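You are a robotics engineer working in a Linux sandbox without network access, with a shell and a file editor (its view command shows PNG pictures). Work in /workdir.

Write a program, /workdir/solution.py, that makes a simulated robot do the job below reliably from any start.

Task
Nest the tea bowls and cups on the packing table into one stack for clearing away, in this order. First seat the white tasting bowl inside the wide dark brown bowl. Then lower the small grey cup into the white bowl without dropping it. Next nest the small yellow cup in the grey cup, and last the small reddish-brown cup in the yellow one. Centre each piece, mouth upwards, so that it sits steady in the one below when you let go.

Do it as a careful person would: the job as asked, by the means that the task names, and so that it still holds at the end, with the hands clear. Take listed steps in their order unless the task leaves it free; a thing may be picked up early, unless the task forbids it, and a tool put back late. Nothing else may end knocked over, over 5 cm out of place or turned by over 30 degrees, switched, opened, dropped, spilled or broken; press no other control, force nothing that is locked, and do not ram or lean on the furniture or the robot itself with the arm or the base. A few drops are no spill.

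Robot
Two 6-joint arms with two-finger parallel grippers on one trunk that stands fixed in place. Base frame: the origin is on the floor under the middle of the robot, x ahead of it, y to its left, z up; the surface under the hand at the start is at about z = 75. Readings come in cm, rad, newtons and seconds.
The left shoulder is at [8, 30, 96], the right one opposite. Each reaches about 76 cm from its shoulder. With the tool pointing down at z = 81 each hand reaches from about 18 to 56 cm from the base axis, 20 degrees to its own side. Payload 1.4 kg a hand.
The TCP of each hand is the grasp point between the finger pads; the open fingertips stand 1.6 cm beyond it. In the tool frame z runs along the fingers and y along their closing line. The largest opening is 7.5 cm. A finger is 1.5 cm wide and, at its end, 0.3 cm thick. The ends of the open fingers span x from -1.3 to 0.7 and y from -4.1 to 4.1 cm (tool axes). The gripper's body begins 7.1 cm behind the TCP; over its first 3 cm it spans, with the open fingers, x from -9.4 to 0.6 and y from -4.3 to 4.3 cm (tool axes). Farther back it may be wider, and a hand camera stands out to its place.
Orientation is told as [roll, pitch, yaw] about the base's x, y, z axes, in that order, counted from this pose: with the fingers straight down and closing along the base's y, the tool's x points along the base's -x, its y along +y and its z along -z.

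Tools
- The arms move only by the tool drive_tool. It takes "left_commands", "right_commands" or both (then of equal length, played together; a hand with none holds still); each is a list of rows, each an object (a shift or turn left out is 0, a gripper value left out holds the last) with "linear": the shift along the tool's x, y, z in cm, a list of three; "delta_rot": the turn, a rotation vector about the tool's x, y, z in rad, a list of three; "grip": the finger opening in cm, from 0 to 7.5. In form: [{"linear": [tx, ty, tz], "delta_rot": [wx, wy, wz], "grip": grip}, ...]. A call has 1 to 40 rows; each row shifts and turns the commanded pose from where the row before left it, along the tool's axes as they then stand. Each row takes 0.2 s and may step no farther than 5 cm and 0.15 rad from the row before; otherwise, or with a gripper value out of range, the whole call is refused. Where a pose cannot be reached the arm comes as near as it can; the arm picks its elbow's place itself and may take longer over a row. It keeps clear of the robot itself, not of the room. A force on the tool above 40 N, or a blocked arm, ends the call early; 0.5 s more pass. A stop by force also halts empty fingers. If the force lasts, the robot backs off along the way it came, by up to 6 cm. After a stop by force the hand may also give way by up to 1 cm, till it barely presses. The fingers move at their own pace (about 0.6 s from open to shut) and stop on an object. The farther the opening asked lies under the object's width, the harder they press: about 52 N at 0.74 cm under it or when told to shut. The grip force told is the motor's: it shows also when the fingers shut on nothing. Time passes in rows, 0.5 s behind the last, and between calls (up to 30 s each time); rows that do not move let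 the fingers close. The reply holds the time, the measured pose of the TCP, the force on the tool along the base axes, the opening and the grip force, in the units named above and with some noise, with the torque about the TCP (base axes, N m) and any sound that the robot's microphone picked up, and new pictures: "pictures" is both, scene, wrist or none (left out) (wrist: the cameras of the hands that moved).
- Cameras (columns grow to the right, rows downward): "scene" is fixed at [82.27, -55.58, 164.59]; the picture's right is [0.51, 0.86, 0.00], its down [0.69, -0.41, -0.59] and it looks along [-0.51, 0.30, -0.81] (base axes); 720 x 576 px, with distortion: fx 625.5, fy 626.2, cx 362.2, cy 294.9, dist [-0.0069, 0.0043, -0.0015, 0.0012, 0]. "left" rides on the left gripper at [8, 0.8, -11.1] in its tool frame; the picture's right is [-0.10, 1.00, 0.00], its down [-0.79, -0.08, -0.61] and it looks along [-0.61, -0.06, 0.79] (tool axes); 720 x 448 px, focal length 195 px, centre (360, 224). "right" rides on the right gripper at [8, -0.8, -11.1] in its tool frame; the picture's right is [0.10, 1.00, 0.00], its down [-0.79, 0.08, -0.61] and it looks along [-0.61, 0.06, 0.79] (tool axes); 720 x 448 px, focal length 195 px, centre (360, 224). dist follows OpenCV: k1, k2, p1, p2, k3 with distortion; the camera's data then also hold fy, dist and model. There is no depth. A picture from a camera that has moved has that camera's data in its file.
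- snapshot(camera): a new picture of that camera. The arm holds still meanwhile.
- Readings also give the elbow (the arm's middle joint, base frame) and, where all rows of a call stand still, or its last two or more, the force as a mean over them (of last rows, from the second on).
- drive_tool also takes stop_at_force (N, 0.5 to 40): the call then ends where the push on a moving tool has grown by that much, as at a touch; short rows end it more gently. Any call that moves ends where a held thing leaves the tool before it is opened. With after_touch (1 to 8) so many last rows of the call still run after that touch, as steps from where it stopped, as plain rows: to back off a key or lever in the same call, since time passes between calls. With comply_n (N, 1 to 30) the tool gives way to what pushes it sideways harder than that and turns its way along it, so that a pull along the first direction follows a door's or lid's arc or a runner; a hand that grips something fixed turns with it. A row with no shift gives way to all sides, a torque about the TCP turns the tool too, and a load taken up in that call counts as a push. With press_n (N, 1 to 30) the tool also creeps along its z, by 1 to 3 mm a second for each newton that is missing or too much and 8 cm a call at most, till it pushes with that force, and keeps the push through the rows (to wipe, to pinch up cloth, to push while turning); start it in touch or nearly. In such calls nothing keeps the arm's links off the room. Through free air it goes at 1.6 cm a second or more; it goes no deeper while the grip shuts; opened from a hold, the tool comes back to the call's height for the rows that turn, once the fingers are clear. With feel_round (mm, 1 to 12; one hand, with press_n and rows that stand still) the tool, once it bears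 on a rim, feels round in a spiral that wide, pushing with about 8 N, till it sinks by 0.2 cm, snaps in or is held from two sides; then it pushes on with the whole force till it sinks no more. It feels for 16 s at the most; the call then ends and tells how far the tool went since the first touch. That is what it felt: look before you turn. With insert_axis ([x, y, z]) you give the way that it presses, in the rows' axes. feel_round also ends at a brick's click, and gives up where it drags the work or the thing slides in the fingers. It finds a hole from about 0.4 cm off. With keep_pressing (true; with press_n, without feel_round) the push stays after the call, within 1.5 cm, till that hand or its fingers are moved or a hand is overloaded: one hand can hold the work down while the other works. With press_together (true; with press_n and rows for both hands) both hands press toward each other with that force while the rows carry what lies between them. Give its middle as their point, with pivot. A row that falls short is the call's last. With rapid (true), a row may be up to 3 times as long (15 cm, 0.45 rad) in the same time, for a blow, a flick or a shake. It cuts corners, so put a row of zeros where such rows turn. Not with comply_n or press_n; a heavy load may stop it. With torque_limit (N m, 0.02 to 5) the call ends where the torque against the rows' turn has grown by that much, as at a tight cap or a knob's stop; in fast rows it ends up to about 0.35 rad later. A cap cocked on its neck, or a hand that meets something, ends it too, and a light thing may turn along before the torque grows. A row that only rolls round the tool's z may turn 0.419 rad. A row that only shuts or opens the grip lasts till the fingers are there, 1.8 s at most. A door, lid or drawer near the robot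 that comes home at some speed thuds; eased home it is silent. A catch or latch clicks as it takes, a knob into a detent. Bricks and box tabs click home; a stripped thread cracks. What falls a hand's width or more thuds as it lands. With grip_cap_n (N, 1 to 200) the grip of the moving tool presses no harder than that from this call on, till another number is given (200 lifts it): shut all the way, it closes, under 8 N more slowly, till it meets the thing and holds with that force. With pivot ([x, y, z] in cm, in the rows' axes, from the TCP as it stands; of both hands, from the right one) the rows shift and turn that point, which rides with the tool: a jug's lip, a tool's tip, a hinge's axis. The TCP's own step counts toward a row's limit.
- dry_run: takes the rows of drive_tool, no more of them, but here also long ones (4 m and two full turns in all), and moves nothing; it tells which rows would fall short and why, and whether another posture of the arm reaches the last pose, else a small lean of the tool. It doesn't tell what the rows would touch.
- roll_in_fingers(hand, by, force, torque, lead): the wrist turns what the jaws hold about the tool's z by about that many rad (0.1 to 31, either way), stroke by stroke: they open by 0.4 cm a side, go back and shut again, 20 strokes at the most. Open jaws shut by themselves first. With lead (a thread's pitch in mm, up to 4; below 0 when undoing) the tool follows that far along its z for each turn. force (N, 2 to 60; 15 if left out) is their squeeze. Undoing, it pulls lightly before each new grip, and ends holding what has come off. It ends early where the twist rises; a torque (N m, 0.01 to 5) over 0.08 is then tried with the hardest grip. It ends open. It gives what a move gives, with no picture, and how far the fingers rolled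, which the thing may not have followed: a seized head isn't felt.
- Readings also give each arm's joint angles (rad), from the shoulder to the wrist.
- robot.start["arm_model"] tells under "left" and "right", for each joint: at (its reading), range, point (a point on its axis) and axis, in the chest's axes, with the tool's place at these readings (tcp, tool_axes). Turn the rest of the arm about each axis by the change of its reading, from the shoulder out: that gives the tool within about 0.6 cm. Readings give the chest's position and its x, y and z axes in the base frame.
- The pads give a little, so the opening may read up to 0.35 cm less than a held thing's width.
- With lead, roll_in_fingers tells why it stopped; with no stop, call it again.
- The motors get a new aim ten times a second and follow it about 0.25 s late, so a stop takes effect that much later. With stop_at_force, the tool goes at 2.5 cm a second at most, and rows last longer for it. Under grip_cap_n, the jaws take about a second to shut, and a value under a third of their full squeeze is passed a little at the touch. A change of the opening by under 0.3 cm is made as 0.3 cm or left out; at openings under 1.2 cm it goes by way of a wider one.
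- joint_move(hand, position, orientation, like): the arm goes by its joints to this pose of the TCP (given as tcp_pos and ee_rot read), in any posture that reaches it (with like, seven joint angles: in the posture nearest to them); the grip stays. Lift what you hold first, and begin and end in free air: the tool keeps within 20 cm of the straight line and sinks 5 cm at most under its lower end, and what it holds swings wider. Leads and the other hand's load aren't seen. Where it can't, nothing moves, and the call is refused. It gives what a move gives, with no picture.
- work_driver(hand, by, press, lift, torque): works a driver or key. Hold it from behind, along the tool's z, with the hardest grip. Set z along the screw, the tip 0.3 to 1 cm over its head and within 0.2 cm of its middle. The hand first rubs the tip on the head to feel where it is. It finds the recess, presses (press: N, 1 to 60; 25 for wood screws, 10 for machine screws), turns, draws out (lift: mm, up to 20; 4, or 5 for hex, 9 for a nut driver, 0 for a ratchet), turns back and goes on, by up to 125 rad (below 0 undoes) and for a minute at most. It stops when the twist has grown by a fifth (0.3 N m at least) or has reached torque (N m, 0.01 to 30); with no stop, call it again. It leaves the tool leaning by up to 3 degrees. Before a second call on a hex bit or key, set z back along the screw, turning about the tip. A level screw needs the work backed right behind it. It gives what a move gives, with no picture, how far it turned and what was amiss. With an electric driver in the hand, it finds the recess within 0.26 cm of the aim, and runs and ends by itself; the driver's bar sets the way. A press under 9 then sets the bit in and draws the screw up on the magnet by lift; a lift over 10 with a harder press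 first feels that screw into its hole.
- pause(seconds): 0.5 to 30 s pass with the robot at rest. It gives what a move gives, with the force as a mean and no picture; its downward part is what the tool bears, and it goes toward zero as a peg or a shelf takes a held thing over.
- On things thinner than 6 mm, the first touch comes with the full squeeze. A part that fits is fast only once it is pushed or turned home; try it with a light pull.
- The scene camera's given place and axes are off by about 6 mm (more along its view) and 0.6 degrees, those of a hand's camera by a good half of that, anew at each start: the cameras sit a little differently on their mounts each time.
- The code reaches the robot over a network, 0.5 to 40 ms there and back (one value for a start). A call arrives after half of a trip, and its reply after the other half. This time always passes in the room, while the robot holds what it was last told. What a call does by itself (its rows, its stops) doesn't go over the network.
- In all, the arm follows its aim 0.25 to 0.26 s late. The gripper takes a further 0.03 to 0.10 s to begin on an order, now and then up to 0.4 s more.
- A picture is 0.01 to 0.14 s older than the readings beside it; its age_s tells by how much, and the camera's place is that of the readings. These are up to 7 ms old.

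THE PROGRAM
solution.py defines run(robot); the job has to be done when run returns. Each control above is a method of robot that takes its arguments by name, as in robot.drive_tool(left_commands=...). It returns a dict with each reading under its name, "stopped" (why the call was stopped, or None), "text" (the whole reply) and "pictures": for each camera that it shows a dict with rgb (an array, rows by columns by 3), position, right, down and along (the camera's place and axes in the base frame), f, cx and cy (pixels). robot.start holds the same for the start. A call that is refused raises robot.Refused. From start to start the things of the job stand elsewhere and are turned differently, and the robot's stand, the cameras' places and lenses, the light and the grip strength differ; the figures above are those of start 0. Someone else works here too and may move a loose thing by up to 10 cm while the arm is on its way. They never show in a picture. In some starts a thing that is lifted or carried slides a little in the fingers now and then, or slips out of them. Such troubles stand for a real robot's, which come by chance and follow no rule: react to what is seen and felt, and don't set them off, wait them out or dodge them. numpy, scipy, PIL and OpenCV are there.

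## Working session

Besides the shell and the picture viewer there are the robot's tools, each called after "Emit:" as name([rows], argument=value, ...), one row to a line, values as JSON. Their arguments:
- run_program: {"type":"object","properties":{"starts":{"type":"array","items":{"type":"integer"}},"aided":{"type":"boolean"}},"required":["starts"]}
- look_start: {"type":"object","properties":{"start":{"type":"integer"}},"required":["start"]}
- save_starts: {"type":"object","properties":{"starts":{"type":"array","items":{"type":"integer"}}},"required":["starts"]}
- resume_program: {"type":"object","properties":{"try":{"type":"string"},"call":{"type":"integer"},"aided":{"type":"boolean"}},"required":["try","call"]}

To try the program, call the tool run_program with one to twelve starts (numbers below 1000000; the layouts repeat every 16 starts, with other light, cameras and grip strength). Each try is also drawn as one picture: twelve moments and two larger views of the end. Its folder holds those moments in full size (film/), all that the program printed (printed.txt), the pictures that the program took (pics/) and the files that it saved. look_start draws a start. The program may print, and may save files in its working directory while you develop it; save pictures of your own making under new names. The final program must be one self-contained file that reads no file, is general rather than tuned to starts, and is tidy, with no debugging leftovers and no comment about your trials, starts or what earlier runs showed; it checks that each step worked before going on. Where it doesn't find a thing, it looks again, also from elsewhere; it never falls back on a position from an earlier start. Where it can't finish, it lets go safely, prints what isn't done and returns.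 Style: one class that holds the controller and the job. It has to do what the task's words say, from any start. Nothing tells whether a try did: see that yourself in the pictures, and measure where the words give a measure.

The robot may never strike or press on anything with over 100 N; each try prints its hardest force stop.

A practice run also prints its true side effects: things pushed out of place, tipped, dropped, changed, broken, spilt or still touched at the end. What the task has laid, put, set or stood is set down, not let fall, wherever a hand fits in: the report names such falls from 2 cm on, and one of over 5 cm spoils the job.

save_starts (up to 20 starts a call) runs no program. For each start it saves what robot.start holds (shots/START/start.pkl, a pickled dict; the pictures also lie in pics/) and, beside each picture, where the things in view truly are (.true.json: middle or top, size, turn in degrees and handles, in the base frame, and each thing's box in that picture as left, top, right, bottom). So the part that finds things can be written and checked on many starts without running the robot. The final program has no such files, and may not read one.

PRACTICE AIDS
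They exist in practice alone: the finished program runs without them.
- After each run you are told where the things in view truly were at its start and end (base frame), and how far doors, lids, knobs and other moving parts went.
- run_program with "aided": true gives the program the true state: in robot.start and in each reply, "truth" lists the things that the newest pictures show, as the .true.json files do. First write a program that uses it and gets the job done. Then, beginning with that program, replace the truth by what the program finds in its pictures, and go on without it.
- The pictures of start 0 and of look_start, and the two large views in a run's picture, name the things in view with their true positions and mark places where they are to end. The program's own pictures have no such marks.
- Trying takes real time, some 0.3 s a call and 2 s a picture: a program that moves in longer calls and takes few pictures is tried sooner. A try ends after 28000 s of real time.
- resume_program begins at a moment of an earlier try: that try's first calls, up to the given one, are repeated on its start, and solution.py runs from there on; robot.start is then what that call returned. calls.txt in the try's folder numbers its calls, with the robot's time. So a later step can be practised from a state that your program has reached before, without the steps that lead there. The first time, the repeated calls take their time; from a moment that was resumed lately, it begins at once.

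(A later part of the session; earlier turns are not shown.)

```bash
cd /workdir; wc dev/main.py; awk 'length>100' dev/main.py; cat dev/main.py
```

```text
  826  4702 40796 dev/main.py
"""Nests the tea bowls and cups into one stack with the right arm.

Every piece is held from inside: the fingers enter its mouth and spread against the wall, so
nothing has to fit between it and its neighbours or the piece that it goes into. The pieces are
found by their glaze and their round rims, and the hand camera measures them at each approach.
Lengths are in cm, angles in rad.
"""
from types import SimpleNamespace

import cv2
import numpy as np
from scipy.optimize import minimize
from scipy.spatial.transform import Rotation

UP = np.array([0.0, 0.0, 1.0])
TOOL_DOWN = np.diag([-1.0, 1.0, -1.0])
FINGERTIPS = np.array([-0.05, 0.0, 1.6])    # middle between the fingertips, tool frame
TABLE_Z = 75.0
CLEAR_Z = 84.5                              # what travels stays above the tea things
WORK_MIDDLE, WORK_SPAN = np.array([50.0, -32.0]), 40.0
GRIP_LEAN = np.radians(17)                  # at this lean the wedge-shaped fingers stand upright
MAX_LEAN = np.radians(50)
LEAST_BEND = 0.7                            # a straighter elbow follows its aim badly
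JOINT_LAG = np.array([3.7, 11, 0, 6, 5, 4, 2.5]) / 1000     # how far friction holds a joint back
JOINT_DROOP = np.array([0, 6.5, 0, 3.5, 5.5, 0, 0]) / 1000  # how far a load of weight 1 pulls it
STILL = [{"linear": [0, 0, 0]}] * 2

# radius, lip: of the rim's centre line and of the rim's own section. step: how far the nested rim
# lies above the one beneath. depth: how far the fingers enter. enter, holds, spread: the openings
# for going in, between which a wall is held, and that is asked for to hold it. weight: relative
# to the white bowl's.
# Tones are log brightness, log red/green and log blue/green, less those of the table.
CUP = dict(radius=2.78, lip=0.22, height=3.4, foot=1.9, depth=1.1, enter=1.6, holds=(2.6, 4.8),
           spread=5.2, weight=0.5)
PIECES = {
    "brown": SimpleNamespace(label="brown bowl", radius=6.6, lip=0.2, height=6.2, foot=4.0,
                             lip_tone=(-1.15, 0.18, 0.0), inner_tone=(-1.3, 0.17, 0.03)),
    "white": SimpleNamespace(label="white bowl", radius=3.75, lip=0.3, height=4.7, foot=2.6,
                             depth=1.6, enter=3.2, holds=(4.3, 6.6), spread=7.0, weight=1.0,
                             step=-1.0, lip_tone=(0.25, -0.09, 0.165),
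                             inner_tone=(-0.28, -0.05, 0.13)),
    "grey": SimpleNamespace(label="grey cup", step=-0.7, **CUP,
                            lip_tone=(0.03, -0.11, 0.19), inner_tone=(-0.57, -0.125, 0.215)),
    "yellow": SimpleNamespace(label="yellow cup", step=2.0, **CUP,
                              lip_tone=(0.11, -0.06, 0.015), inner_tone=(-0.44, -0.035, -0.085)),
    "red": SimpleNamespace(label="reddish-brown cup", step=2.0, **CUP,
                           lip_tone=(-0.54, 0.33, 0.0), inner_tone=(-1.36, 0.51, -0.1)),
}
ORDER = ["brown", "white", "grey", "yellow", "red"]
BOWL = ORDER[0]

# Sections of a finger: distance from its tip, front edge, back edge, thickness.
FINGER = [(0.0, 0.53, -0.62, 0.27), (2.5, 0.73, -2.6, 0.55), (6.0, 1.0, -5.5, 2.0),
          (6.1, 1.0, -9.5, 2.4), (9.0, 1.0, -9.5, 2.4)]


def turn(vector):
    return cv2.Rodrigues(np.asarray(vector, float))[0]


def turn_of(matrix):
    return Rotation.from_matrix(matrix).as_rotvec()


def unit(vectors):
    return vectors / np.linalg.norm(vectors, axis=-1, keepdims=True)


def tilt(normal):
    return np.arccos(np.clip(normal[2], -1, 1))


def align(source, target):
    """The smallest turn that takes one unit vector into another."""
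    axis = np.cross(source, target)
    size = np.linalg.norm(axis)
    return turn(axis * np.arctan2(size, source @ target) / max(size, 1e-9))


def apart(a, b):
    """Level distance between two points."""
    return np.linalg.norm((a - b)[:2])


def rim_at(centre, normal=UP):
    return SimpleNamespace(centre=centre, normal=normal)


def spokes(normal, count):
    """Unit vectors all round an axis."""
    first = unit(np.cross([0, 1.0, 0], normal))
    angle = np.arange(count) * 2 * np.pi / count
    return np.outer(np.cos(angle), first) + np.outer(np.sin(angle), np.cross(normal, first))


def project(view, points):
    local = (points - view.place) @ view.axes
    depth = np.maximum(local[..., 2], 0.5)
    x, y = local[..., 0] / depth, local[..., 1] / depth
    if view.dist is not None:
        k1, k2, p1, p2, k3 = view.dist
        r2 = np.minimum(x * x + y * y, 1.0)
        gain = 1 + r2 * (k1 + r2 * (k2 + r2 * k3))
        x, y = (x * gain + 2 * p1 * x * y + p2 * (r2 + 2 * x * x),
                y * gain + p1 * (r2 + 2 * y * y) + 2 * p2 * x * y)
    return np.stack([x, y], -1) * view.focal + view.middle


def sample(image, pixels, how=cv2.INTER_LINEAR):
    pixels = pixels.astype(np.float32)
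    return cv2.remap(image, pixels[..., 0], pixels[..., 1], how)


class Nester:
    def __init__(self, robot):
        self.robot = robot
        model, chest = robot.start["arm_model"]["right"], np.array(robot.start["chest position"])
        self.model_joints, self.joint_ranges = np.array(model["at"]), np.array(model["range"])
        self.joint_points, self.joint_axes = model["point"] + chest, np.array(model["axis"])
        self.model_tcp = model["tcp"] + chest
        self.model_tool = Rotation.from_matrix(np.array(model["tool_axes"]).T).as_matrix()
        self.read(robot.start)
        self.aim = self.tcp, self.tool
        pictures = robot.start["pictures"]
        self.mount_axes = self.tool.T @ self.camera_axes(pictures["right"])
        self.mount = self.mount_told = self.tool.T @ (pictures["right"]["position"] - self.tcp)
        self.table_tones = {camera: self.table_tone(self.make_view(pictures[camera]))
                            for camera in ("scene", "right")}
        self.table_z, self.table_doubt = TABLE_Z, 0.5       # its height as the arm reads it
        self.sag, self.sag_doubt, self.sag_lean = np.zeros(3), 0.08, GRIP_LEAN
        self.rims = {}      # where each piece was last seen
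        self.homes = {}     # where each piece was first taken up
        self.load = None    # the held piece: its name, and its rim's centre and normal in the tool
        self.nested = [BOWL]
        self.top = rim_at(np.zeros(3))      # the stack's top rim, counted from the brown bowl's

    # ------------------------------------------------------------------ pictures

    def make_view(self, picture, place=None, axes=None):
        """A picture with its camera, its colours and a mask of the usable pixels.

        The last channel of tone marks the overexposed pixels.
        """
        rgb = picture["rgb"].astype(np.float32)
        lab = cv2.cvtColor(rgb / 255, cv2.COLOR_RGB2Lab) * np.float32([1, 1.5, 1.5])
        log = np.log(cv2.GaussianBlur(rgb, (0, 0), 0.6) + 8)
        mask = np.zeros(rgb.shape[:2], np.uint8)
        mask[3:-3, 3:-3] = 255
        return SimpleNamespace(
            place=np.array(picture["position"]) if place is None else place,
            axes=self.camera_axes(picture) if axes is None else axes,
            focal=np.array([picture["f"], picture.get("fy", picture["f"])]),
            middle=np.array([picture["cx"], picture["cy"]]), dist=picture.get("dist"),
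            lab=cv2.GaussianBlur(lab, (0, 0), 0.6), mask=mask,
            tone=np.dstack([log.mean(2), log[..., ::2] - log[..., 1:2], rgb.max(2) > 250]))

    @staticmethod
    def camera_axes(picture):
        return np.array([picture["right"], picture["down"], picture["along"]]).T

    @staticmethod
    def hide(view, points):
        """Takes the outline of a convex body out of the usable pixels."""
        pixels = np.clip(project(view, points), -3000, 3000).round().astype(np.int32)
        hull = cv2.convexHull(pixels)
        cv2.fillConvexPoly(view.mask, hull, 0)
        cv2.polylines(view.mask, [hull], True, 0, 5)

    @staticmethod
    def table_tone(view, known=None):
        """The table's tone, which tells light and colour cast; a known one picks out its pixels."""
        x, y = np.meshgrid(np.arange(-15, 15, 0.5), np.arange(-30, 30, 0.5))
        pixels = project(view, np.dstack([x, y, 0 * x]) + np.r_[WORK_MIDDLE, TABLE_Z])
        tones = sample(view.tone, pixels)
        tones = tones[(sample(view.mask, pixels) > 250) & (tones[..., 3] == 0)]
        if known is not None:
            tones = tones[abs(tones[:, 1] - known[1]) < 0.06]
            if len(tones) < 50:
                return known
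        tones = tones[tones[:, 0] >= np.percentile(tones[:, 0], 40)]
        return np.median(tones[tones[:, 2] <= np.percentile(tones[:, 2], 75)], 0)

    def scene_view(self, picture):
        view = self.make_view(picture)
        view.tone -= self.table_tone(view, self.table_tones["scene"])
        return view

    def hand_view(self, picture):
        """A hand camera's view, with its true mounting and the arm's sag allowed for."""
        tool = Rotation.from_matrix(self.camera_axes(picture) @ self.mount_axes.T).as_matrix()
        tcp = picture["position"] - tool @ self.mount_told
        tool = self.sag_at(tcp) @ tool
        view = self.make_view(picture, tcp + tool @ self.mount, tool @ self.mount_axes)
        view.tcp, view.tool = tcp, tool
        bodies = [[[x, y, z] for x in (0.7, -9.5) for y in (-5.5, 5.5) for z in (-6.8, -14)]]
        for side in (-1, 1):
            for sections in zip(FINGER, FINGER[1:]):
                bodies.append([[x, side * (self.opening / 2 + y), FINGERTIPS[2] - u]
                               for u, front, back, thick in sections
                               for x in (front, back) for y in (0, thick)])
        for body in bodies:
            self.hide(view, tcp + np.array(body) @ tool.T)
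        view.tone -= self.table_tone(view, self.table_tones["right"])
        return view

    def snapshot(self, camera):
        return self.robot.snapshot(camera=camera)["pictures"][camera]

    def look(self):
        """A view from the hand; a held piece is measured in it and then masked out."""
        view = self.hand_view(self.snapshot("right"))
        if self.holding():
            self.measure_load(view)
            self.hide_load(view)
        return view

    def calibrate(self, pictures):
        """Finds where the hand camera sits from the dark fingers' outline in these pictures."""
        bright = np.max([picture["rgb"].max(2) for picture in pictures], 0).astype(np.float32)
        bright = cv2.GaussianBlur(bright, (0, 0), 0.6)
        camera = self.make_view(pictures[0], self.mount_told, self.mount_axes)
        u = np.linspace(0.4, 2.4, 12)
        front, back, thick = (np.interp(u, np.array(FINGER)[:, 0], column)
                              for column in np.array(FINGER).T[1:])
        half, tip = self.opening / 2, FINGERTIPS[2]
        points, outward = [], []
        for side in (-1, 1):
            inside = project(camera, np.array([0, side * (half + 0.1), 0.2]))
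            end = [[FINGER[0][1], side * (half + y), tip] for y in np.linspace(0.08, 0.19, 4)]
            for edge in (np.c_[front, side * (half + thick), tip - u],
                         np.c_[back, np.full(len(u), side * half), tip - u], np.array(end)):
                pixels = project(camera, edge)
                across = unit(pixels[-1] - pixels[0])[::-1] * [1, -1]
                points += list(edge)
                outward += [across * np.sign(across @ (pixels.mean(0) - inside))] * len(edge)
        points, outward = np.array(points), np.array(outward)

        def cost(shift, width):
            pixels = project(camera, points - self.mount_axes @ shift)
            pairs = np.stack([pixels - width * outward, pixels + width * outward], 1)
            return -np.diff(sample(bright, pairs, cv2.INTER_CUBIC)).mean() / 150

        steps = np.arange(-1, 1.01, 0.1)
        shift = min((np.array([a, b, c]) for a in steps for b in steps for c in steps[::5]),
                    key=lambda s: cost(s, 2))
        for width in (1.5, 0.7):
            simplex = shift + np.vstack([np.zeros(3), np.diag([0.05, 0.05, 0.2])])
            shift = minimize(cost, shift, args=(width,), method="Nelder-Mead",
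                             options=dict(initial_simplex=simplex, xatol=0.003, fatol=1e-4)).x
        if cost(shift, 1.5) < -0.25:
            self.mount = self.mount_told + self.mount_axes @ shift

    # ------------------------------------------------------------------ rims

    @staticmethod
    def tone_error(tones, wanted, shade=0.0):
        """How unlike the wanted tone these are; shade may darken them and glare bleach them."""
        error = tones[..., :3] - np.array(wanted)
        error[..., 0] -= np.clip(error[..., 0], -shade, 0)
        error[..., 1:] *= 1 - tones[..., 3:]
        return ((error / ([0.3, 0.04, 0.04] + 0.13 * np.abs(wanted))) ** 2).sum(-1)

    @staticmethod
    def lip_rings(piece):
        """Radii just inside the lip, on it and just outside it."""
        return piece.radius + np.array([-piece.lip - 0.25, 0, piece.lip + 0.2])

    @staticmethod
    def lip_contrast(name, inside, on, outside):
        """A pale lip stands out on both sides; the dark bowl's does so only from its background."""
        inward, outward = (on - inside)[..., 0], outside - on
        if name == BOWL:
            return np.tanh(np.maximum(outward[..., 0], 0) / 20) - np.tanh(abs(inward) / 20)
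        return np.tanh(np.linalg.norm(outward, axis=-1) / 20) + np.tanh(inward / 12)

    def candidates(self, view, name, centre, normal, span):
        """Places in the rim's plane where a lip of the piece's size and tones shows, best first."""
        piece, cell = PIECES[name], 0.1 if span < 8 else 0.2
        margin, half = int((piece.radius + 1) / cell), int(span / cell)
        steps = np.arange(-half - margin, half + margin + 1) * cell
        first, second = spokes(normal, 4)[:2]
        plane = centre + steps[:, None, None] * first + steps[None, :, None] * second
        pixels = project(view, plane)
        seen, lab, tones = (sample(image, pixels) for image in (view.mask, view.lab, view.tone))
        lip, inner = (np.exp(-self.tone_error(tones, wanted) / 2)
                      for wanted in (piece.lip_tone, piece.inner_tone))

        def at(image, offset):
            i, j = margin + np.round(offset / cell).astype(int)
            return image[i:i + 2 * half + 1, j:j + 2 * half + 1]

        score, count = 0.0, 0.0
        for out in spokes(normal, 36) @ np.array([first, second]).T:
            on = piece.radius * out
            contrast = self.lip_contrast(name, *(at(lab, r * out) for r in self.lip_rings(piece)))
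            usable = at(seen, on) > 250
            score = score + usable * (contrast + 0.5 * at(lip, on) + 0.5 * at(inner, 0.7 * on))
            count = count + usable
        score = (score / np.maximum(count, 18)).astype(np.float32)
        peaks = (score == cv2.dilate(score, np.ones((7, 7), np.uint8))) & (score > 0.4)
        return at(plane, np.zeros(2))[peaks][np.argsort(-score[peaks])]
< truncated lines 304-506 >
...       self.aim = self.tcp, self.tool
                return False
        return True

    def set_grip(self, opening):
        self.read(self.robot.drive_tool(right_commands=[{"grip": opening}]))

    def joint_way(self, joints, tcp, tool):
        """How the joints turn, in a posture, on the straight way from here to a pose."""
        way = np.r_[tcp - self.tcp, 20 * turn_of(tool @ self.tool.T)]
        return np.linalg.pinv(self.forward(joints)[2], 1e-6) @ way

    def lead(self, way, lag):
        """How far the aim has to lead the joints to take them this way against their friction.

        A joint that stands still at a greater lag than the usual one needs that lag to go on.
        """
        sense, weight = np.tanh(way / 0.002), PIECES[self.load.name].weight if self.load else 0
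        usual = sense * JOINT_LAG - weight * JOINT_DROOP
        return usual + sense * np.clip(sense * (lag - usual), 0, 0.015) * np.exp(-abs(way) / 0.1)

    def move(self, target, direction=UP, pace=1.0, grip=None):
        """Takes up the joints' slack, takes what is steered straight to a target and rests."""
        joints = self.posture_for(target, direction)
        if joints is None:
            return False
        pose, lag = self.forward(joints)[:2], self.joint_way(self.joints, *self.aim)
        first, last = self.joint_way(self.joints, *pose), self.joint_way(joints, *pose)
        length = 0.1 + 25 * abs(np.r_[first, last]).max()
        rows = self.rows_to(*self.forward(self.joints + self.lead(first, lag))[:2])
        rows += self.rows_to(*self.forward(joints + self.lead(last, lag))[:2], pace, length)
        if grip is not None:
            rows[0]["grip"] = grip
        return self.drive(rows + STILL)

    def move_exactly(self, target, direction=UP):
        """Moves slowly to a target and makes up for any miss; tells whether it is there."""
        for _ in range(4):
            if not self.move(target, direction, 0.6):
                return False
            miss = np.linalg.norm(target - self.in_room(self.carried()[0]))
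            if miss < 0.35:
                break
        return miss < 0.6

    def travel_height(self):
        """The height of what is steered at which it clears the things on the table."""
        return CLEAR_Z + (PIECES[self.load.name].height if self.load else 1.5)

    def rise(self):
        point = self.in_room(self.carried()[0])
        if point[2] > self.travel_height() - 0.6:
            return True
        return self.move(np.r_[point[:2], self.travel_height()], pace=1.2)

    def travel(self, place, grip=None):
        """Goes up, then across to above a place."""
        return self.rise() and self.move(np.r_[place[:2], self.travel_height()],
                                         pace=2.0 if self.load else 3.0, grip=grip)

    # ------------------------------------------------------------------ finding the pieces

    def rim_height(self, name):
        """The height of a piece's rim when it stands on the table."""
        return self.table_z + PIECES[name].height - PIECES[name].lip

    def seat(self, name):
        """Where a piece's rim comes to lie when it is nested on top of the stack."""
        return self.rims[BOWL].centre + self.top.centre + UP * PIECES[name].step

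    def sweep(self, view, name):
        """Looks for a piece all over the table in one view and notes where it is."""
        heights = [self.rim_height(name)]
        if name in self.homes and BOWL in self.rims:
            heights.append(self.seat(name)[2])
        for height in heights:
            rim = self.detect(view, name, np.r_[WORK_MIDDLE, height], (WORK_SPAN, 0.5, 0.04))
            if rim:
                self.rims[name] = rim_at(np.r_[rim.centre[:2], height])
                return True
        return False

    def search(self, name):
        """Looks for a piece with both cameras, from here and then from other places."""
        for offset in (None, (-6, -14), (-6, 14), (4, 0), (-12, 0)):
            if offset:
                self.travel(WORK_MIDDLE + offset)
            if self.sweep(self.look(), name):
                return
            if self.sweep(self.scene_view(self.snapshot("scene")), name):
                return
        raise RuntimeError(f"the {PIECES[name].label} is not to be seen standing upright")

    def measure(self, view, name, span, height_doubt):
        """Measures a piece near where it was last seen.

        One that has not been handled stands level, so its seeming tilt tells the arm's sag,
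        which changes as the tool leans.
        """
        last, level, lean = self.rims[name], name not in self.homes, tilt(-view.tool[:, 2])
        sag_doubt = self.sag_doubt + 0.15 * abs(lean - self.sag_lean)
        if level:
            rim = self.detect(view, name, last.centre, (span, height_doubt, sag_doubt))
        else:
            rim = self.detect_released(view, name, last, span, height_doubt)
        if rim and level:
            righting = align(rim.normal, UP)
            self.sag = self.sag + self.heading(view.tcp).T @ turn_of(righting)
            self.sag_doubt, self.sag_lean = max(sag_doubt / 4, 0.012), lean
            rim = rim_at(view.tcp + righting @ (rim.centre - view.tcp))
            view.place = view.tcp + righting @ (view.place - view.tcp)
            view.axes, view.tool = righting @ view.axes, righting @ view.tool
        if rim:
            self.rims[name] = rim
        return rim

    def measure_top(self, view):
        """Measures how the stack's top piece lies in the brown bowl, as seen in the same view."""
        if self.nested[-1] != BOWL:
            bowl = self.rims[BOWL].centre
            rim = self.detect(view, self.nested[-1], bowl + self.top.centre, (0.8, 0.15, 0.03),
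                              self.top.normal)
            if rim:
                self.top = rim_at(rim.centre - bowl, rim.normal)

    def measure_load(self, view):
        """Measures how the held piece sits on the fingers; it may slide down them or tip."""
        load, fits = self.load, []
        depth = (load.centre - FINGERTIPS) @ load.normal
        for slide, tip in ((0, 0), (0.7, 0), (0, -0.15), (0, 0.15), (0, -0.3), (0, 0.3)):
            normal = view.tool @ turn([0, tip, 0]) @ load.normal
            expected = view.tcp + view.tool @ FINGERTIPS + (depth - slide) * normal
            rim = self.detect(view, load.name, expected, (0.12, 0.4, 0.08), normal)
            if rim:
                fits.append((rim.rank - (0.06 if slide or tip else 0), rim))
        if fits:
            rim = max(fits, key=lambda fit: fit[0])[1]
            load.centre = view.tool.T @ (rim.centre - view.tcp)
            load.normal = view.tool.T @ rim.normal

    def hide_load(self, view):
        piece = PIECES[self.load.name]
        outer = piece.radius + piece.lip
        profile = [(outer, piece.lip), (outer, -piece.lip), (0.9 * outer, -0.45 * piece.height),
                   (0.72 * outer, -0.75 * piece.height), (piece.foot, piece.lip - piece.height)]
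        body = np.vstack([self.load.centre + radius * spokes(self.load.normal, 24)
                          + height * self.load.normal for radius, height in profile])
        self.hide(view, view.tcp + body @ view.tool.T)

    def holding(self):
        """Whether the spread fingers still bear on a wall; if not, the load is taken as lost."""
        if self.load:
            name = self.load.name
            narrow, wide = PIECES[name].holds
            if not narrow < self.opening < wide:
                place = self.in_room(self.load.centre)[:2]
                self.rims[name], self.load = rim_at(np.r_[place, self.rim_height(name)]), None
        return self.load is not None

    def come_over(self, name, grip=None):
        """Goes to above a piece until it is seen where it was expected; returns that view."""
        if name not in self.rims:
            self.search(name)
        for _ in range(8):
            expected, height_doubt = self.rims[name].centre, 0.5
            if name not in self.homes:
                expected[2], height_doubt = self.rim_height(name), self.table_doubt
            arrived = self.travel(expected, grip)
            view = self.look()
            rim = self.measure(view, name, 5.0, height_doubt)
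            if not rim:
                if not self.sweep(view, name):
                    self.search(name)
            elif arrived and apart(rim.centre, expected) < 1.2:
                return view
        raise RuntimeError(f"the hand does not get above the {PIECES[name].label}")

    # ------------------------------------------------------------------ the job

    def prepare(self):
        """Finds the pieces and calibrates the hand camera on the way to the first of them."""
        pictures = self.robot.start["pictures"]
        scene = self.scene_view(pictures["scene"])
        for name in ORDER:
            self.sweep(scene, name)
        first = self.rims[ORDER[1]].centre[:2] if ORDER[1] in self.rims else WORK_MIDDLE
        shots = [pictures["right"]]
        self.move(np.r_[(first + self.tcp[:2]) / 2, CLEAR_Z + 8], pace=3.0)
        shots.append(self.snapshot("right"))
        self.travel(first)
        self.calibrate(shots + [self.snapshot("right")])

    def pick(self, name):
        """One try at taking a piece from inside and lifting it."""
        piece = PIECES[name]
        self.come_over(name, piece.enter)
        rim = self.rims[name]
        if not self.move(rim.centre + rim.normal * (piece.lip + 1.2), rim.normal, 1.5):
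            return False
        rim = self.measure(self.look(), name, 1.0, 0.2)
        if not rim or apart(rim.centre, self.in_room(FINGERTIPS)) > 1.5:
            return False
        if not self.move_exactly(rim.centre + rim.normal * (piece.lip - piece.depth), rim.normal):
            return False
        self.set_grip(piece.spread)
        tool = self.sag_at(self.tcp) @ self.tool
        self.homes.setdefault(name, rim.centre)
        self.load = SimpleNamespace(name=name, centre=tool.T @ (rim.centre - self.tcp),
                                    normal=tool.T @ rim.normal)
        if self.holding():
            self.rise()
        if not self.holding():
            self.set_grip(piece.enter)
        return self.holding()

    def set_down(self, seat):
        """Lowers the load straight until it sinks no more; tells whether its rim is then at seat.

        Well above the seat a halt may be only the joints' slack, so there it has to last longer.
        """
        if not self.move_exactly(seat + UP * 0.7):
            return False
        down = self.joint_way(self.joints, self.tcp - UP, self.tool)
        lag = self.joint_way(self.joints, *self.aim)
        aim, tool = self.forward(self.joints + self.lead(down, lag))[:2]
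        path = []
        while self.holding():
            path.append(self.in_room(self.load.centre) - seat)
            height = path[-1][2]
            steps = 2 if height < 0.3 else 5
            if height < -1 or (len(path) > steps and path[-1 - steps][2] - height < 0.15):
                return abs(height) < 0.8
            shift = np.r_[(path[0] - path[-1])[:2], -0.2 * len(path)]
            if not self.drive(self.rows_to(aim + shift, tool, 0.3, 0.2)):
                break
        return False

    def centre_stack(self):
        """Slides the piece in which the load stands to the middle of the brown bowl.

        The load goes a little past the middle, for the play that it has in that piece.
        """
        place = self.rims[BOWL].centre[:2] - 0.25 * unit(self.top.centre[:2])
        self.top.centre[:2] = 0
        self.move_exactly(np.r_[place, self.in_room(self.load.centre)[2]])

    def let_go(self):
        """Stops pressing on the load, so that the hand does not spring, and releases it."""
        name = self.load.name
        self.drive(self.rows_to(self.tcp, self.tool) + STILL)
        self.rims[name], self.load = rim_at(self.in_room(self.load.centre)), None
        self.set_grip(PIECES[name].enter)
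        self.rise()

    def place(self, name):
        """One try at lowering the held piece into the stack, looking on the way, and letting go."""
        piece = PIECES[name]
        self.measure_top(self.come_over(BOWL))
        clear = piece.height - piece.lip - piece.step + 1.2
        for height in np.arange(clear, 2, -2.5):
            if not (self.holding() and self.move(self.seat(name) + UP * height)):
                return False
            if not (self.measure(self.look(), BOWL, 1.0, 0.15) and self.holding()):
                return False
            if apart(self.seat(name), self.in_room(self.load.centre)) > 1.2:
                return False
        if not self.set_down(self.seat(name)):
            return False
        if piece.step < 0 and np.linalg.norm(self.top.centre[:2]) > 0.5:
            self.centre_stack()
        self.let_go()
        return True

    def seated(self, name):
        """Whether a piece sits centred, level and at the right depth on top of the stack."""
        view = self.come_over(BOWL)
        seat = self.seat(name)
        rim = self.detect_released(view, name, rim_at(seat), 1.5, 0.4)
        if not rim:
            return False
        self.rims[name] = rim
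        off, proud = apart(rim.centre, seat), rim.centre[2] - seat[2]
        slant = np.degrees(tilt(rim.normal))
        print(f"The {PIECES[name].label} is {off:.1f} cm off centre, {proud:+.1f} cm above its "
              f"seat and tilted by {slant:.0f} degrees.")
        return off < 0.7 and abs(proud) < 0.6 and slant < 7

    def nest(self, name):
        for _ in range(10):
            if (self.holding() or self.pick(name)) and self.place(name) and self.seated(name):
                rim, bowl = self.rims[name], self.rims[BOWL]
                self.top = rim_at(rim.centre - bowl.centre, rim.normal)
                self.table_z += bowl.centre[2] - self.rim_height(BOWL)
                self.table_doubt = 0.25
                self.nested.append(name)
                return
        raise RuntimeError(f"the {PIECES[name].label} could not be seated")

    def withdraw(self):
        """Stands a piece that is still held back where it came from, and takes the hand clear."""
        if self.holding():
            home = self.homes[self.load.name]
            if self.travel(home):
                self.set_down(home)
        if self.holding():
            self.let_go()
        if self.rise():
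            self.move(np.r_[WORK_MIDDLE - [15, 0], CLEAR_Z + 12], pace=3.0)

    def run(self):
        try:
            self.prepare()
            for name in ORDER[1:]:
                self.nest(name)
            print("The stack is complete.")
        except (RuntimeError, self.robot.Refused) as trouble:
            left = ", ".join(PIECES[name].label for name in ORDER if name not in self.nested)
            print(f"Stopped: {trouble}. Not nested: {left}.")
        self.withdraw()


def run(robot):
    Nester(robot).run()
```

```bash
cd /workdir; sed -n 300,510p dev/main.py; cp dev/main.py solution.py; python -c "import solution"
```

```text
        peaks = (score == cv2.dilate(score, np.ones((7, 7), np.uint8))) & (score > 0.4)
        return at(plane, np.zeros(2))[peaks][np.argsort(-score[peaks])]

    @staticmethod
    def lip_outline(view, piece, centre, normal):
        """Pixels of a rim's outer, then inner edge, and how far each lies at the back."""
        out = spokes(normal, 90)
        line = centre + piece.radius * out
        ray = unit(line - view.place)
        across = unit(np.cross(np.cross(normal, out), ray))
        across *= piece.lip * np.sign((across * out).sum(1))[:, None]
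        backward = np.arctan2((ray * out).sum(1), -ray @ normal)
        return project(view, np.vstack([line + across, line - across])), backward

    def fit_rim(self, view, name, guess, centre, normal, doubt):
        """Fits a rim, from a guess on, to its outer edge at the back and its inner one in front.

        centre and normal are what is expected; doubt is how far it may differ from them
        (sideways, in height, in tilt).
        """
        piece, state = PIECES[name], np.r_[guess - centre, 0, 0]
        prior = np.diag(1 / np.array(doubt)[[0, 0, 1, 2, 2]] ** 2)

        def pose(x):
            return centre + x[:3], turn([x[3], x[4], 0]) @ normal

        for width in (5, 4, 3, 2.5, 2, 2):
            pixels, backward = self.lip_outline(view, piece, *pose(state))
            count = len(backward)
            loops = pixels.reshape(2, count, 2)
            along = unit((np.roll(loops, -1, 1) - np.roll(loops, 1, 1)).reshape(-1, 2) + 1e-9)
            out = along[:, ::-1] * [1, -1]
            out *= np.sign(((pixels - pixels.mean(0)) * out).sum(1))[:, None]
            steps = np.arange(-width - 1, width + 1.01, 0.25)
            line = pixels[:, None] + steps[:, None] * out[:, None]
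            profile = np.mean([sample(view.lab, line + k * along[:, None], cv2.INTER_CUBIC)
                               for k in (-1.2, 0, 1.2)], 0)
            change, steps = profile[:, 4:] - profile[:, :-4], steps[3:-3]
            edge = np.linalg.norm(change, axis=2)
            if name == BOWL:
                use = np.r_[backward > 0, 0.5 * (backward < -0.15)]
            else:
                edge[count:] = np.maximum(change[count:, :, 0], 0)
                use = np.r_[np.where(backward > -0.2, 1, 0.15), backward < -0.15]
            whole = max(use.sum(), 1)
            use = use * (sample(view.mask, pixels[:, None])[:, 0] > 250)
            peak = (edge[:, 1:-1] >= edge[:, :-2]) & (edge[:, 1:-1] > edge[:, 2:])
            nearness = np.exp(-0.72 * (steps / width) ** 2)
            best = np.argmax(np.sqrt(edge[:, 1:-1]) * peak * nearness, 1)
            rows = np.arange(2 * count)
            a, b, c = (edge[rows, best + k] for k in range(3))
            offset = steps[best] + 0.125 * np.clip((c - a) / np.maximum(2 * b - a - c, 1e-6), -1, 1)
            weight = use * peak[rows, best] * np.tanh(b / 4) ** 2
            slope = np.array([
                ((self.lip_outline(view, piece, *pose(state + 1e-3 * d))[0] - pixels) * out).sum(1)
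                for d in np.eye(5)]).T / 1e-3
            step = np.zeros(5)
            for scale in width / np.array([2, 3, 5, 5]):
                robust = weight / (1 + ((offset - slope @ step) / scale) ** 2) ** 2
                step = np.linalg.solve(slope.T @ (slope * robust[:, None]) + prior,
                                       slope.T @ (robust * offset) - prior @ state)
            state += step
        agreeing = (weight * (abs(offset - slope @ step) < 0.7)).sum()
        found, axis = pose(state)
        return SimpleNamespace(centre=found, normal=axis, seen=use.sum() / whole,
                               match=agreeing / max(use.sum(), 1), surprise=state @ prior @ state)

    def rate(self, view, name, rim, shade):
        """Adds to a fitted rim how sure it is the piece's, and its rank among other fits.

        The brown bowl is told by its lip alone, since other pieces come to stand inside it.
        """
        piece = PIECES[name]
        radii = np.r_[self.lip_rings(piece), piece.radius * np.array([0.55, 0.65, 0.75])]
        pixels = project(view, rim.centre + radii[:, None, None] * spokes(rim.normal, 72))
        seen, tones = sample(view.mask, pixels) > 250, sample(view.tone, pixels)
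        rim.quality = rim.rank = 0.0
        if rim.seen > 0.25 and seen[1].sum() > 8:
            glaze = self.tone_error(np.median(tones[1][seen[1]], 0), piece.lip_tone, shade)
            if seen[3:].sum() > 8 and name != BOWL:
                glaze += self.tone_error(np.median(tones[3:][seen[3:]], 0), piece.inner_tone, shade)
            contrast = self.lip_contrast(name, *sample(view.lab, pixels[:3]))[seen[1]].mean()
            rim.quality = rim.match - 0.03 * glaze
            rim.rank = (rim.quality + 0.5 * contrast) * rim.seen ** 0.3 - 0.01 * rim.surprise
        return rim

    def detect(self, view, name, centre, doubt, normal=UP):
        """The piece's rim near where it is expected, or None."""
        span, height_doubt = max(doubt[0], 0.5), doubt[1]
        tracking = span <= 2    # then the piece is under the hand, in its shadow
        middles = [centre] if tracking else self.candidates(view, name, centre, normal, span)[:4]
        guesses = [centre] if tracking else []
        for middle in middles:
            ray = unit(middle - view.place)
            for height in (0, -height_doubt, height_doubt):
                shifted = middle + height * ray / min(ray @ normal, -0.3)
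                guesses += list(self.candidates(view, name, shifted, normal, min(span, 2))[:2])
        shade, least = (0.8, 0.42) if tracking else (0.0, 0.5)
        rims = [self.rate(view, name, self.fit_rim(view, name, guess, centre, normal, doubt), shade)
                for guess in guesses]
        return max((rim for rim in rims if rim.quality > least), key=lambda r: r.rank, default=None)

    def detect_released(self, view, name, last, span, height_doubt):
        """The rim of a piece that has left the fingers and so may lie aslant, or None."""
        rims = []
        for slant, count in ((0, 1), (0.28, 6), (0.55, 10)):
            normals = [turn(slant * axis) @ last.normal for axis in spokes(last.normal, count)]
            rims += [self.detect(view, name, last.centre, (span, height_doubt, 0.1), normal)
                     for normal in normals]
            best = max(filter(None, rims), key=lambda rim: rim.rank, default=None)
            if best and best.quality > 0.65:
                break
        return best

    # ------------------------------------------------------------------ arm

    def read(self, reply):
        self.tcp = np.array(reply["right_tcp_pos"])
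        self.tool = Rotation.from_euler("xyz", reply["right_ee_rot"]).as_matrix() @ TOOL_DOWN
        self.joints = np.array(reply["right_joint angles"])
        self.opening = reply["right_opening"]

    def heading(self, point):
        """The turn about the vertical that takes the arm's plane through a point."""
        x, y = (point - self.joint_points[0])[:2]
        return turn(UP * np.arctan2(y, x))

    def sag_at(self, tcp):
        """The turn from the tool as it reads to the tool as it truly hangs."""
        return turn(self.heading(tcp) @ self.sag)

    def in_room(self, point):
        """Where a point of the tool frame now is."""
        return self.tcp + self.sag_at(self.tcp) @ self.tool @ point

    def forward(self, joints):
        """The TCP, the tool's axes and the Jacobian (turns weighted by a 20 cm lever)."""
        rotation, shift, lines = np.eye(3), np.zeros(3), []
        angles = joints - self.model_joints
        for axis, point, angle in zip(self.joint_axes, self.joint_points, angles):
            lines.append((rotation @ axis, rotation @ point + shift))
            step = turn(axis * angle)
            shift, rotation = shift + rotation @ (point - step @ point), rotation @ step
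        tcp = rotation @ self.model_tcp + shift
        axes, points = np.array(lines).transpose(1, 0, 2)
        jacobian = np.vstack([np.cross(axes, tcp - points).T, 20 * axes.T])
        return tcp, rotation @ self.model_tool, jacobian

    def posture(self, tcp, tool):
        """The joints' angles for a pose, with the elbow bent and all off their stops, or None."""
        low, high = (self.joint_ranges + [0.05, -0.05]).T
        low[3] = LEAST_BEND
        joints = self.joints
        for _ in range(40):
            place, axes, jacobian = self.forward(joints)
            error = np.r_[tcp - place, 20 * turn_of(tool @ axes.T)]
            if np.linalg.norm(error) < 0.01:
                return joints
            step = np.linalg.solve(jacobian.T @ jacobian + 0.2 * np.eye(7), jacobian.T @ error)
            joints = np.clip(joints + step / max(1, abs(step).max() / 0.4), low, high)
        return None

    def carried(self):
        """The point and axis that are steered, in the tool frame: the load's or the fingers'."""
        if self.load:
            return self.load.centre, self.load.normal
        return FINGERTIPS, np.array([-np.sin(GRIP_LEAN), 0, -np.cos(GRIP_LEAN)])

    def posture_for(self, target, direction=UP):
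        """The posture that puts what is steered on a target, leaning out for reach, or None."""
        point, axis = self.carried()
        heading = self.heading(target)
        wanted = align(heading @ TOOL_DOWN @ axis, direction) @ heading @ TOOL_DOWN
        for lean in np.arange(0, MAX_LEAN, 0.015):
            tool = turn(-lean * heading[:, 1]) @ wanted
            tcp = target - tool @ point
            joints = self.posture(tcp, self.sag_at(tcp).T @ tool)
            if joints is not None and tilt(-tool[:, 2]) < MAX_LEAN + tilt(direction):
                return joints
        return None

    def rows_to(self, tcp, tool, pace=4.0, length=0.0):
        """Rows that take the aim straight to a pose; over a given length they ease in and out."""
        start, axes = self.aim
        self.aim = tcp, tool
        shift, twist = tcp - start, turn_of(axes.T @ tool)
        least = max(np.linalg.norm(shift), 30 * np.linalg.norm(twist))
        shares = np.ones(1 + int(least / pace))
        if length:
            shares = np.zeros(0)
            while shares.sum() < max(least, length):
                count = np.arange(len(shares) + 1)
                shares = np.minimum(np.minimum(0.5 * 2.0 ** count, 0.15 * 2.5 ** count[::-1]), pace)
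        shares /= shares.sum()
        return [{"linear": ((axes @ turn(twist * done)).T @ shift * share).tolist(),
                 "delta_rot": (twist * share).tolist()}
                for share, done in zip(shares, np.cumsum(shares) - shares)]

    def drive(self, rows):
        """Plays rows, and tells whether they ran to their end."""
        for first in range(0, len(rows), 40):
            reply = self.robot.drive_tool(right_commands=rows[first:first + 40])
            self.read(reply)
            if reply["stopped"] or any("out of reach" in key for key in reply):
                self.aim = self.tcp, self.tool
                return False
        return True

    def set_grip(self, opening):
        self.read(self.robot.drive_tool(right_commands=[{"grip": opening}]))
```

```bash
cd /workdir; cat dev/trace.py; cat dev/main.py dev/trace.py > solution.py
```

```text
# ---- DEV TRACE ----
import pickle
np.set_printoptions(precision=2, suppress=True, linewidth=200)
LOG=[]
def P(*a): LOG.append(' '.join(str(x) for x in a))
class Traced(Nester):
    def __init__(s, robot):
        s.moves=[]; s.t=0; s.F=None; s.log=[]; s.truth=None; s.last_rims=[]; super().__init__(robot)
    def make_view(s, p, *a):
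        v=super().make_view(p,*a); v.rgb=p['rgb']; return v
    def read(s, r):
        super().read(r); s.t=r['clock']; s.F=np.array(r['right_contact_force'])
        if r.get('stopped'): P('   !!STOPPED', r['stopped'])
        for k in r:
            if 'sound' in k or 'reach' in k or 'heard' in k: P('   !!',k,r[k])
    def snapshot(s, camera):
        r=s.robot.snapshot(camera=camera); s.truth=r.get('truth')
        if s.truth: P('   TRUE',[(t['name'][:5],t['centre'],t['tilt']) for t in s.truth if t['name'] in('slop bowl','tasting bowl','tea cup')])
        p=r['pictures'][camera]
        if camera=='right' and hasattr(s,'mount_told'):
            d=np.linalg.norm(p['position']-s.tool@s.mount_told-s.tcp)
            if d>.1: P('   !!DRIFT',round(d,2))
        return p
    def drive(s, rows):
        ok=super().drive(rows)
        P(f'  t={s.t:.1f} n={len(rows)} pt={s.in_room(s.carried()[0])} lag={s.tcp-s.aim[0]} lean={np.degrees(tilt(-(s.sag_at(s.tcp)@s.tool)[:,2])):.0f} F={s.F} op={s.opening}')
        return ok
    def move(s, target, direction=UP, *a, **k):
        p0=s.in_room(s.carried()[0]); ok=super().move(target,direction,*a,**k)
        if not ok: P('   !!MOVE FAILED',target)
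        P('      move',target-p0,'err',s.in_room(s.carried()[0])-target,'tilt',np.degrees((s.sag_at(s.tcp)@s.tool@s.carried()[1]-direction)[:2]).round(1)); return ok
    def set_grip(s, o, *a, **k):
        super().set_grip(o,*a,**k); P(f'  t={s.t:.1f} grip {o} -> {s.opening} pt={s.in_room(s.carried()[0])}')
    def set_down(s, seat):
        r=super().set_down(seat); P('SETDOWN',r,s.load and s.in_room(s.load.centre)-seat,'F',s.F); return r
    def calibrate(s, p):
        r=super().calibrate(p); P('mount',s.mount-s.mount_told,r); return r
    def measure_load(s,view):
        s.quiet=True; c,nn=s.load.centre,s.load.normal; super().measure_load(view); s.quiet=False
        dc,dn=s.load.centre-c,np.degrees(np.linalg.norm(s.load.normal-nn))
        P('   load',s.load.name,s.load.centre,'d',dc,round(dn,1),'!!SLIDE' if np.linalg.norm(dc)>.4 or dn>6 else '','!!UNSEEN' if s.load.centre is c else '')
    quiet=False
    def rate(s,*a):
        r=super().rate(*a); s.last_rims.append(r); return r
    def detect(s, view, name, centre, doubt, normal=UP):
        s.last_rims=[]
        rim=super().detect(view,name,centre,doubt,normal)
        if s.quiet: return rim
        if hasattr(view,'tcp') or s.t>0:
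            v={k:x for k,x in vars(view).items() if k not in('lab','tone','rgb')}; v['mask']=cv2.imencode('.png',view.mask)[1]
            if not hasattr(view,'png'): view.png=cv2.imencode('.png',view.rgb.astype(np.uint8))[1]
            v['rgb']=view.png; v['nested']=list(s.nested)
            s.log.append((s.t,v,name,centre,doubt,normal,rim and dict(vars(rim)),s.truth))
        if rim:
            h=f' tool={view.tool.T@(rim.centre-view.tcp)} tn={view.tool.T@rim.normal}' if hasattr(view,'tcp') and s.load and s.load.name==name else ''
            P(f'   #{len(s.log)-1} see {name} {rim.centre} d={rim.centre-centre if doubt[0]<9 else ""} n={np.degrees(rim.normal[:2]).round(1)} q={rim.quality:.2f} seen={rim.seen:.2f}{h} sag={np.degrees(s.sag[:2]).round(1)}')
        else: P(f'   #{len(s.log)-1} NONE {name} {centre} {doubt}',[(round(float(r.match),2),round(float(r.quality),2),round(float(r.seen),2)) for r in s.last_rims][:4])
        return rim
    def let_go(s):
        def tr():
            r=s.robot.snapshot(camera='right').get('truth') or []
            return [t['centre'][:2] for t in r if t['name'] in('slop bowl','tasting bowl','tea cup') and apart(np.array(t['centre']),s.tcp)<5]
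        if s.truth: a=tr()
        super().let_go()
        if s.truth: P('RELEASE',a,tr())
    def pick(s, *a): P('PICK',a); return super().pick(*a)
    def place(s, *a): P('PLACE',a); return super().place(*a)
    def seated(s, name):
        r=super().seated(name); P('SEATED',name,r)
        if SCENE_TEST:
            keep=dict(s.rims); s.nested.append(name); ok=s.sweep(s.scene_view(s.snapshot('scene')),BOWL); s.nested.pop()
            P('SCENE',ok,s.rims[BOWL].centre-keep[BOWL].centre); s.rims=keep
        return r
SCENE_TEST=False
def run(robot):
    s=Traced(robot)
    try: s.run()
    finally:
        pickle.dump(s.log,open('log.pkl','wb')); open('trace.txt','w').write('\n'.join(LOG))
```

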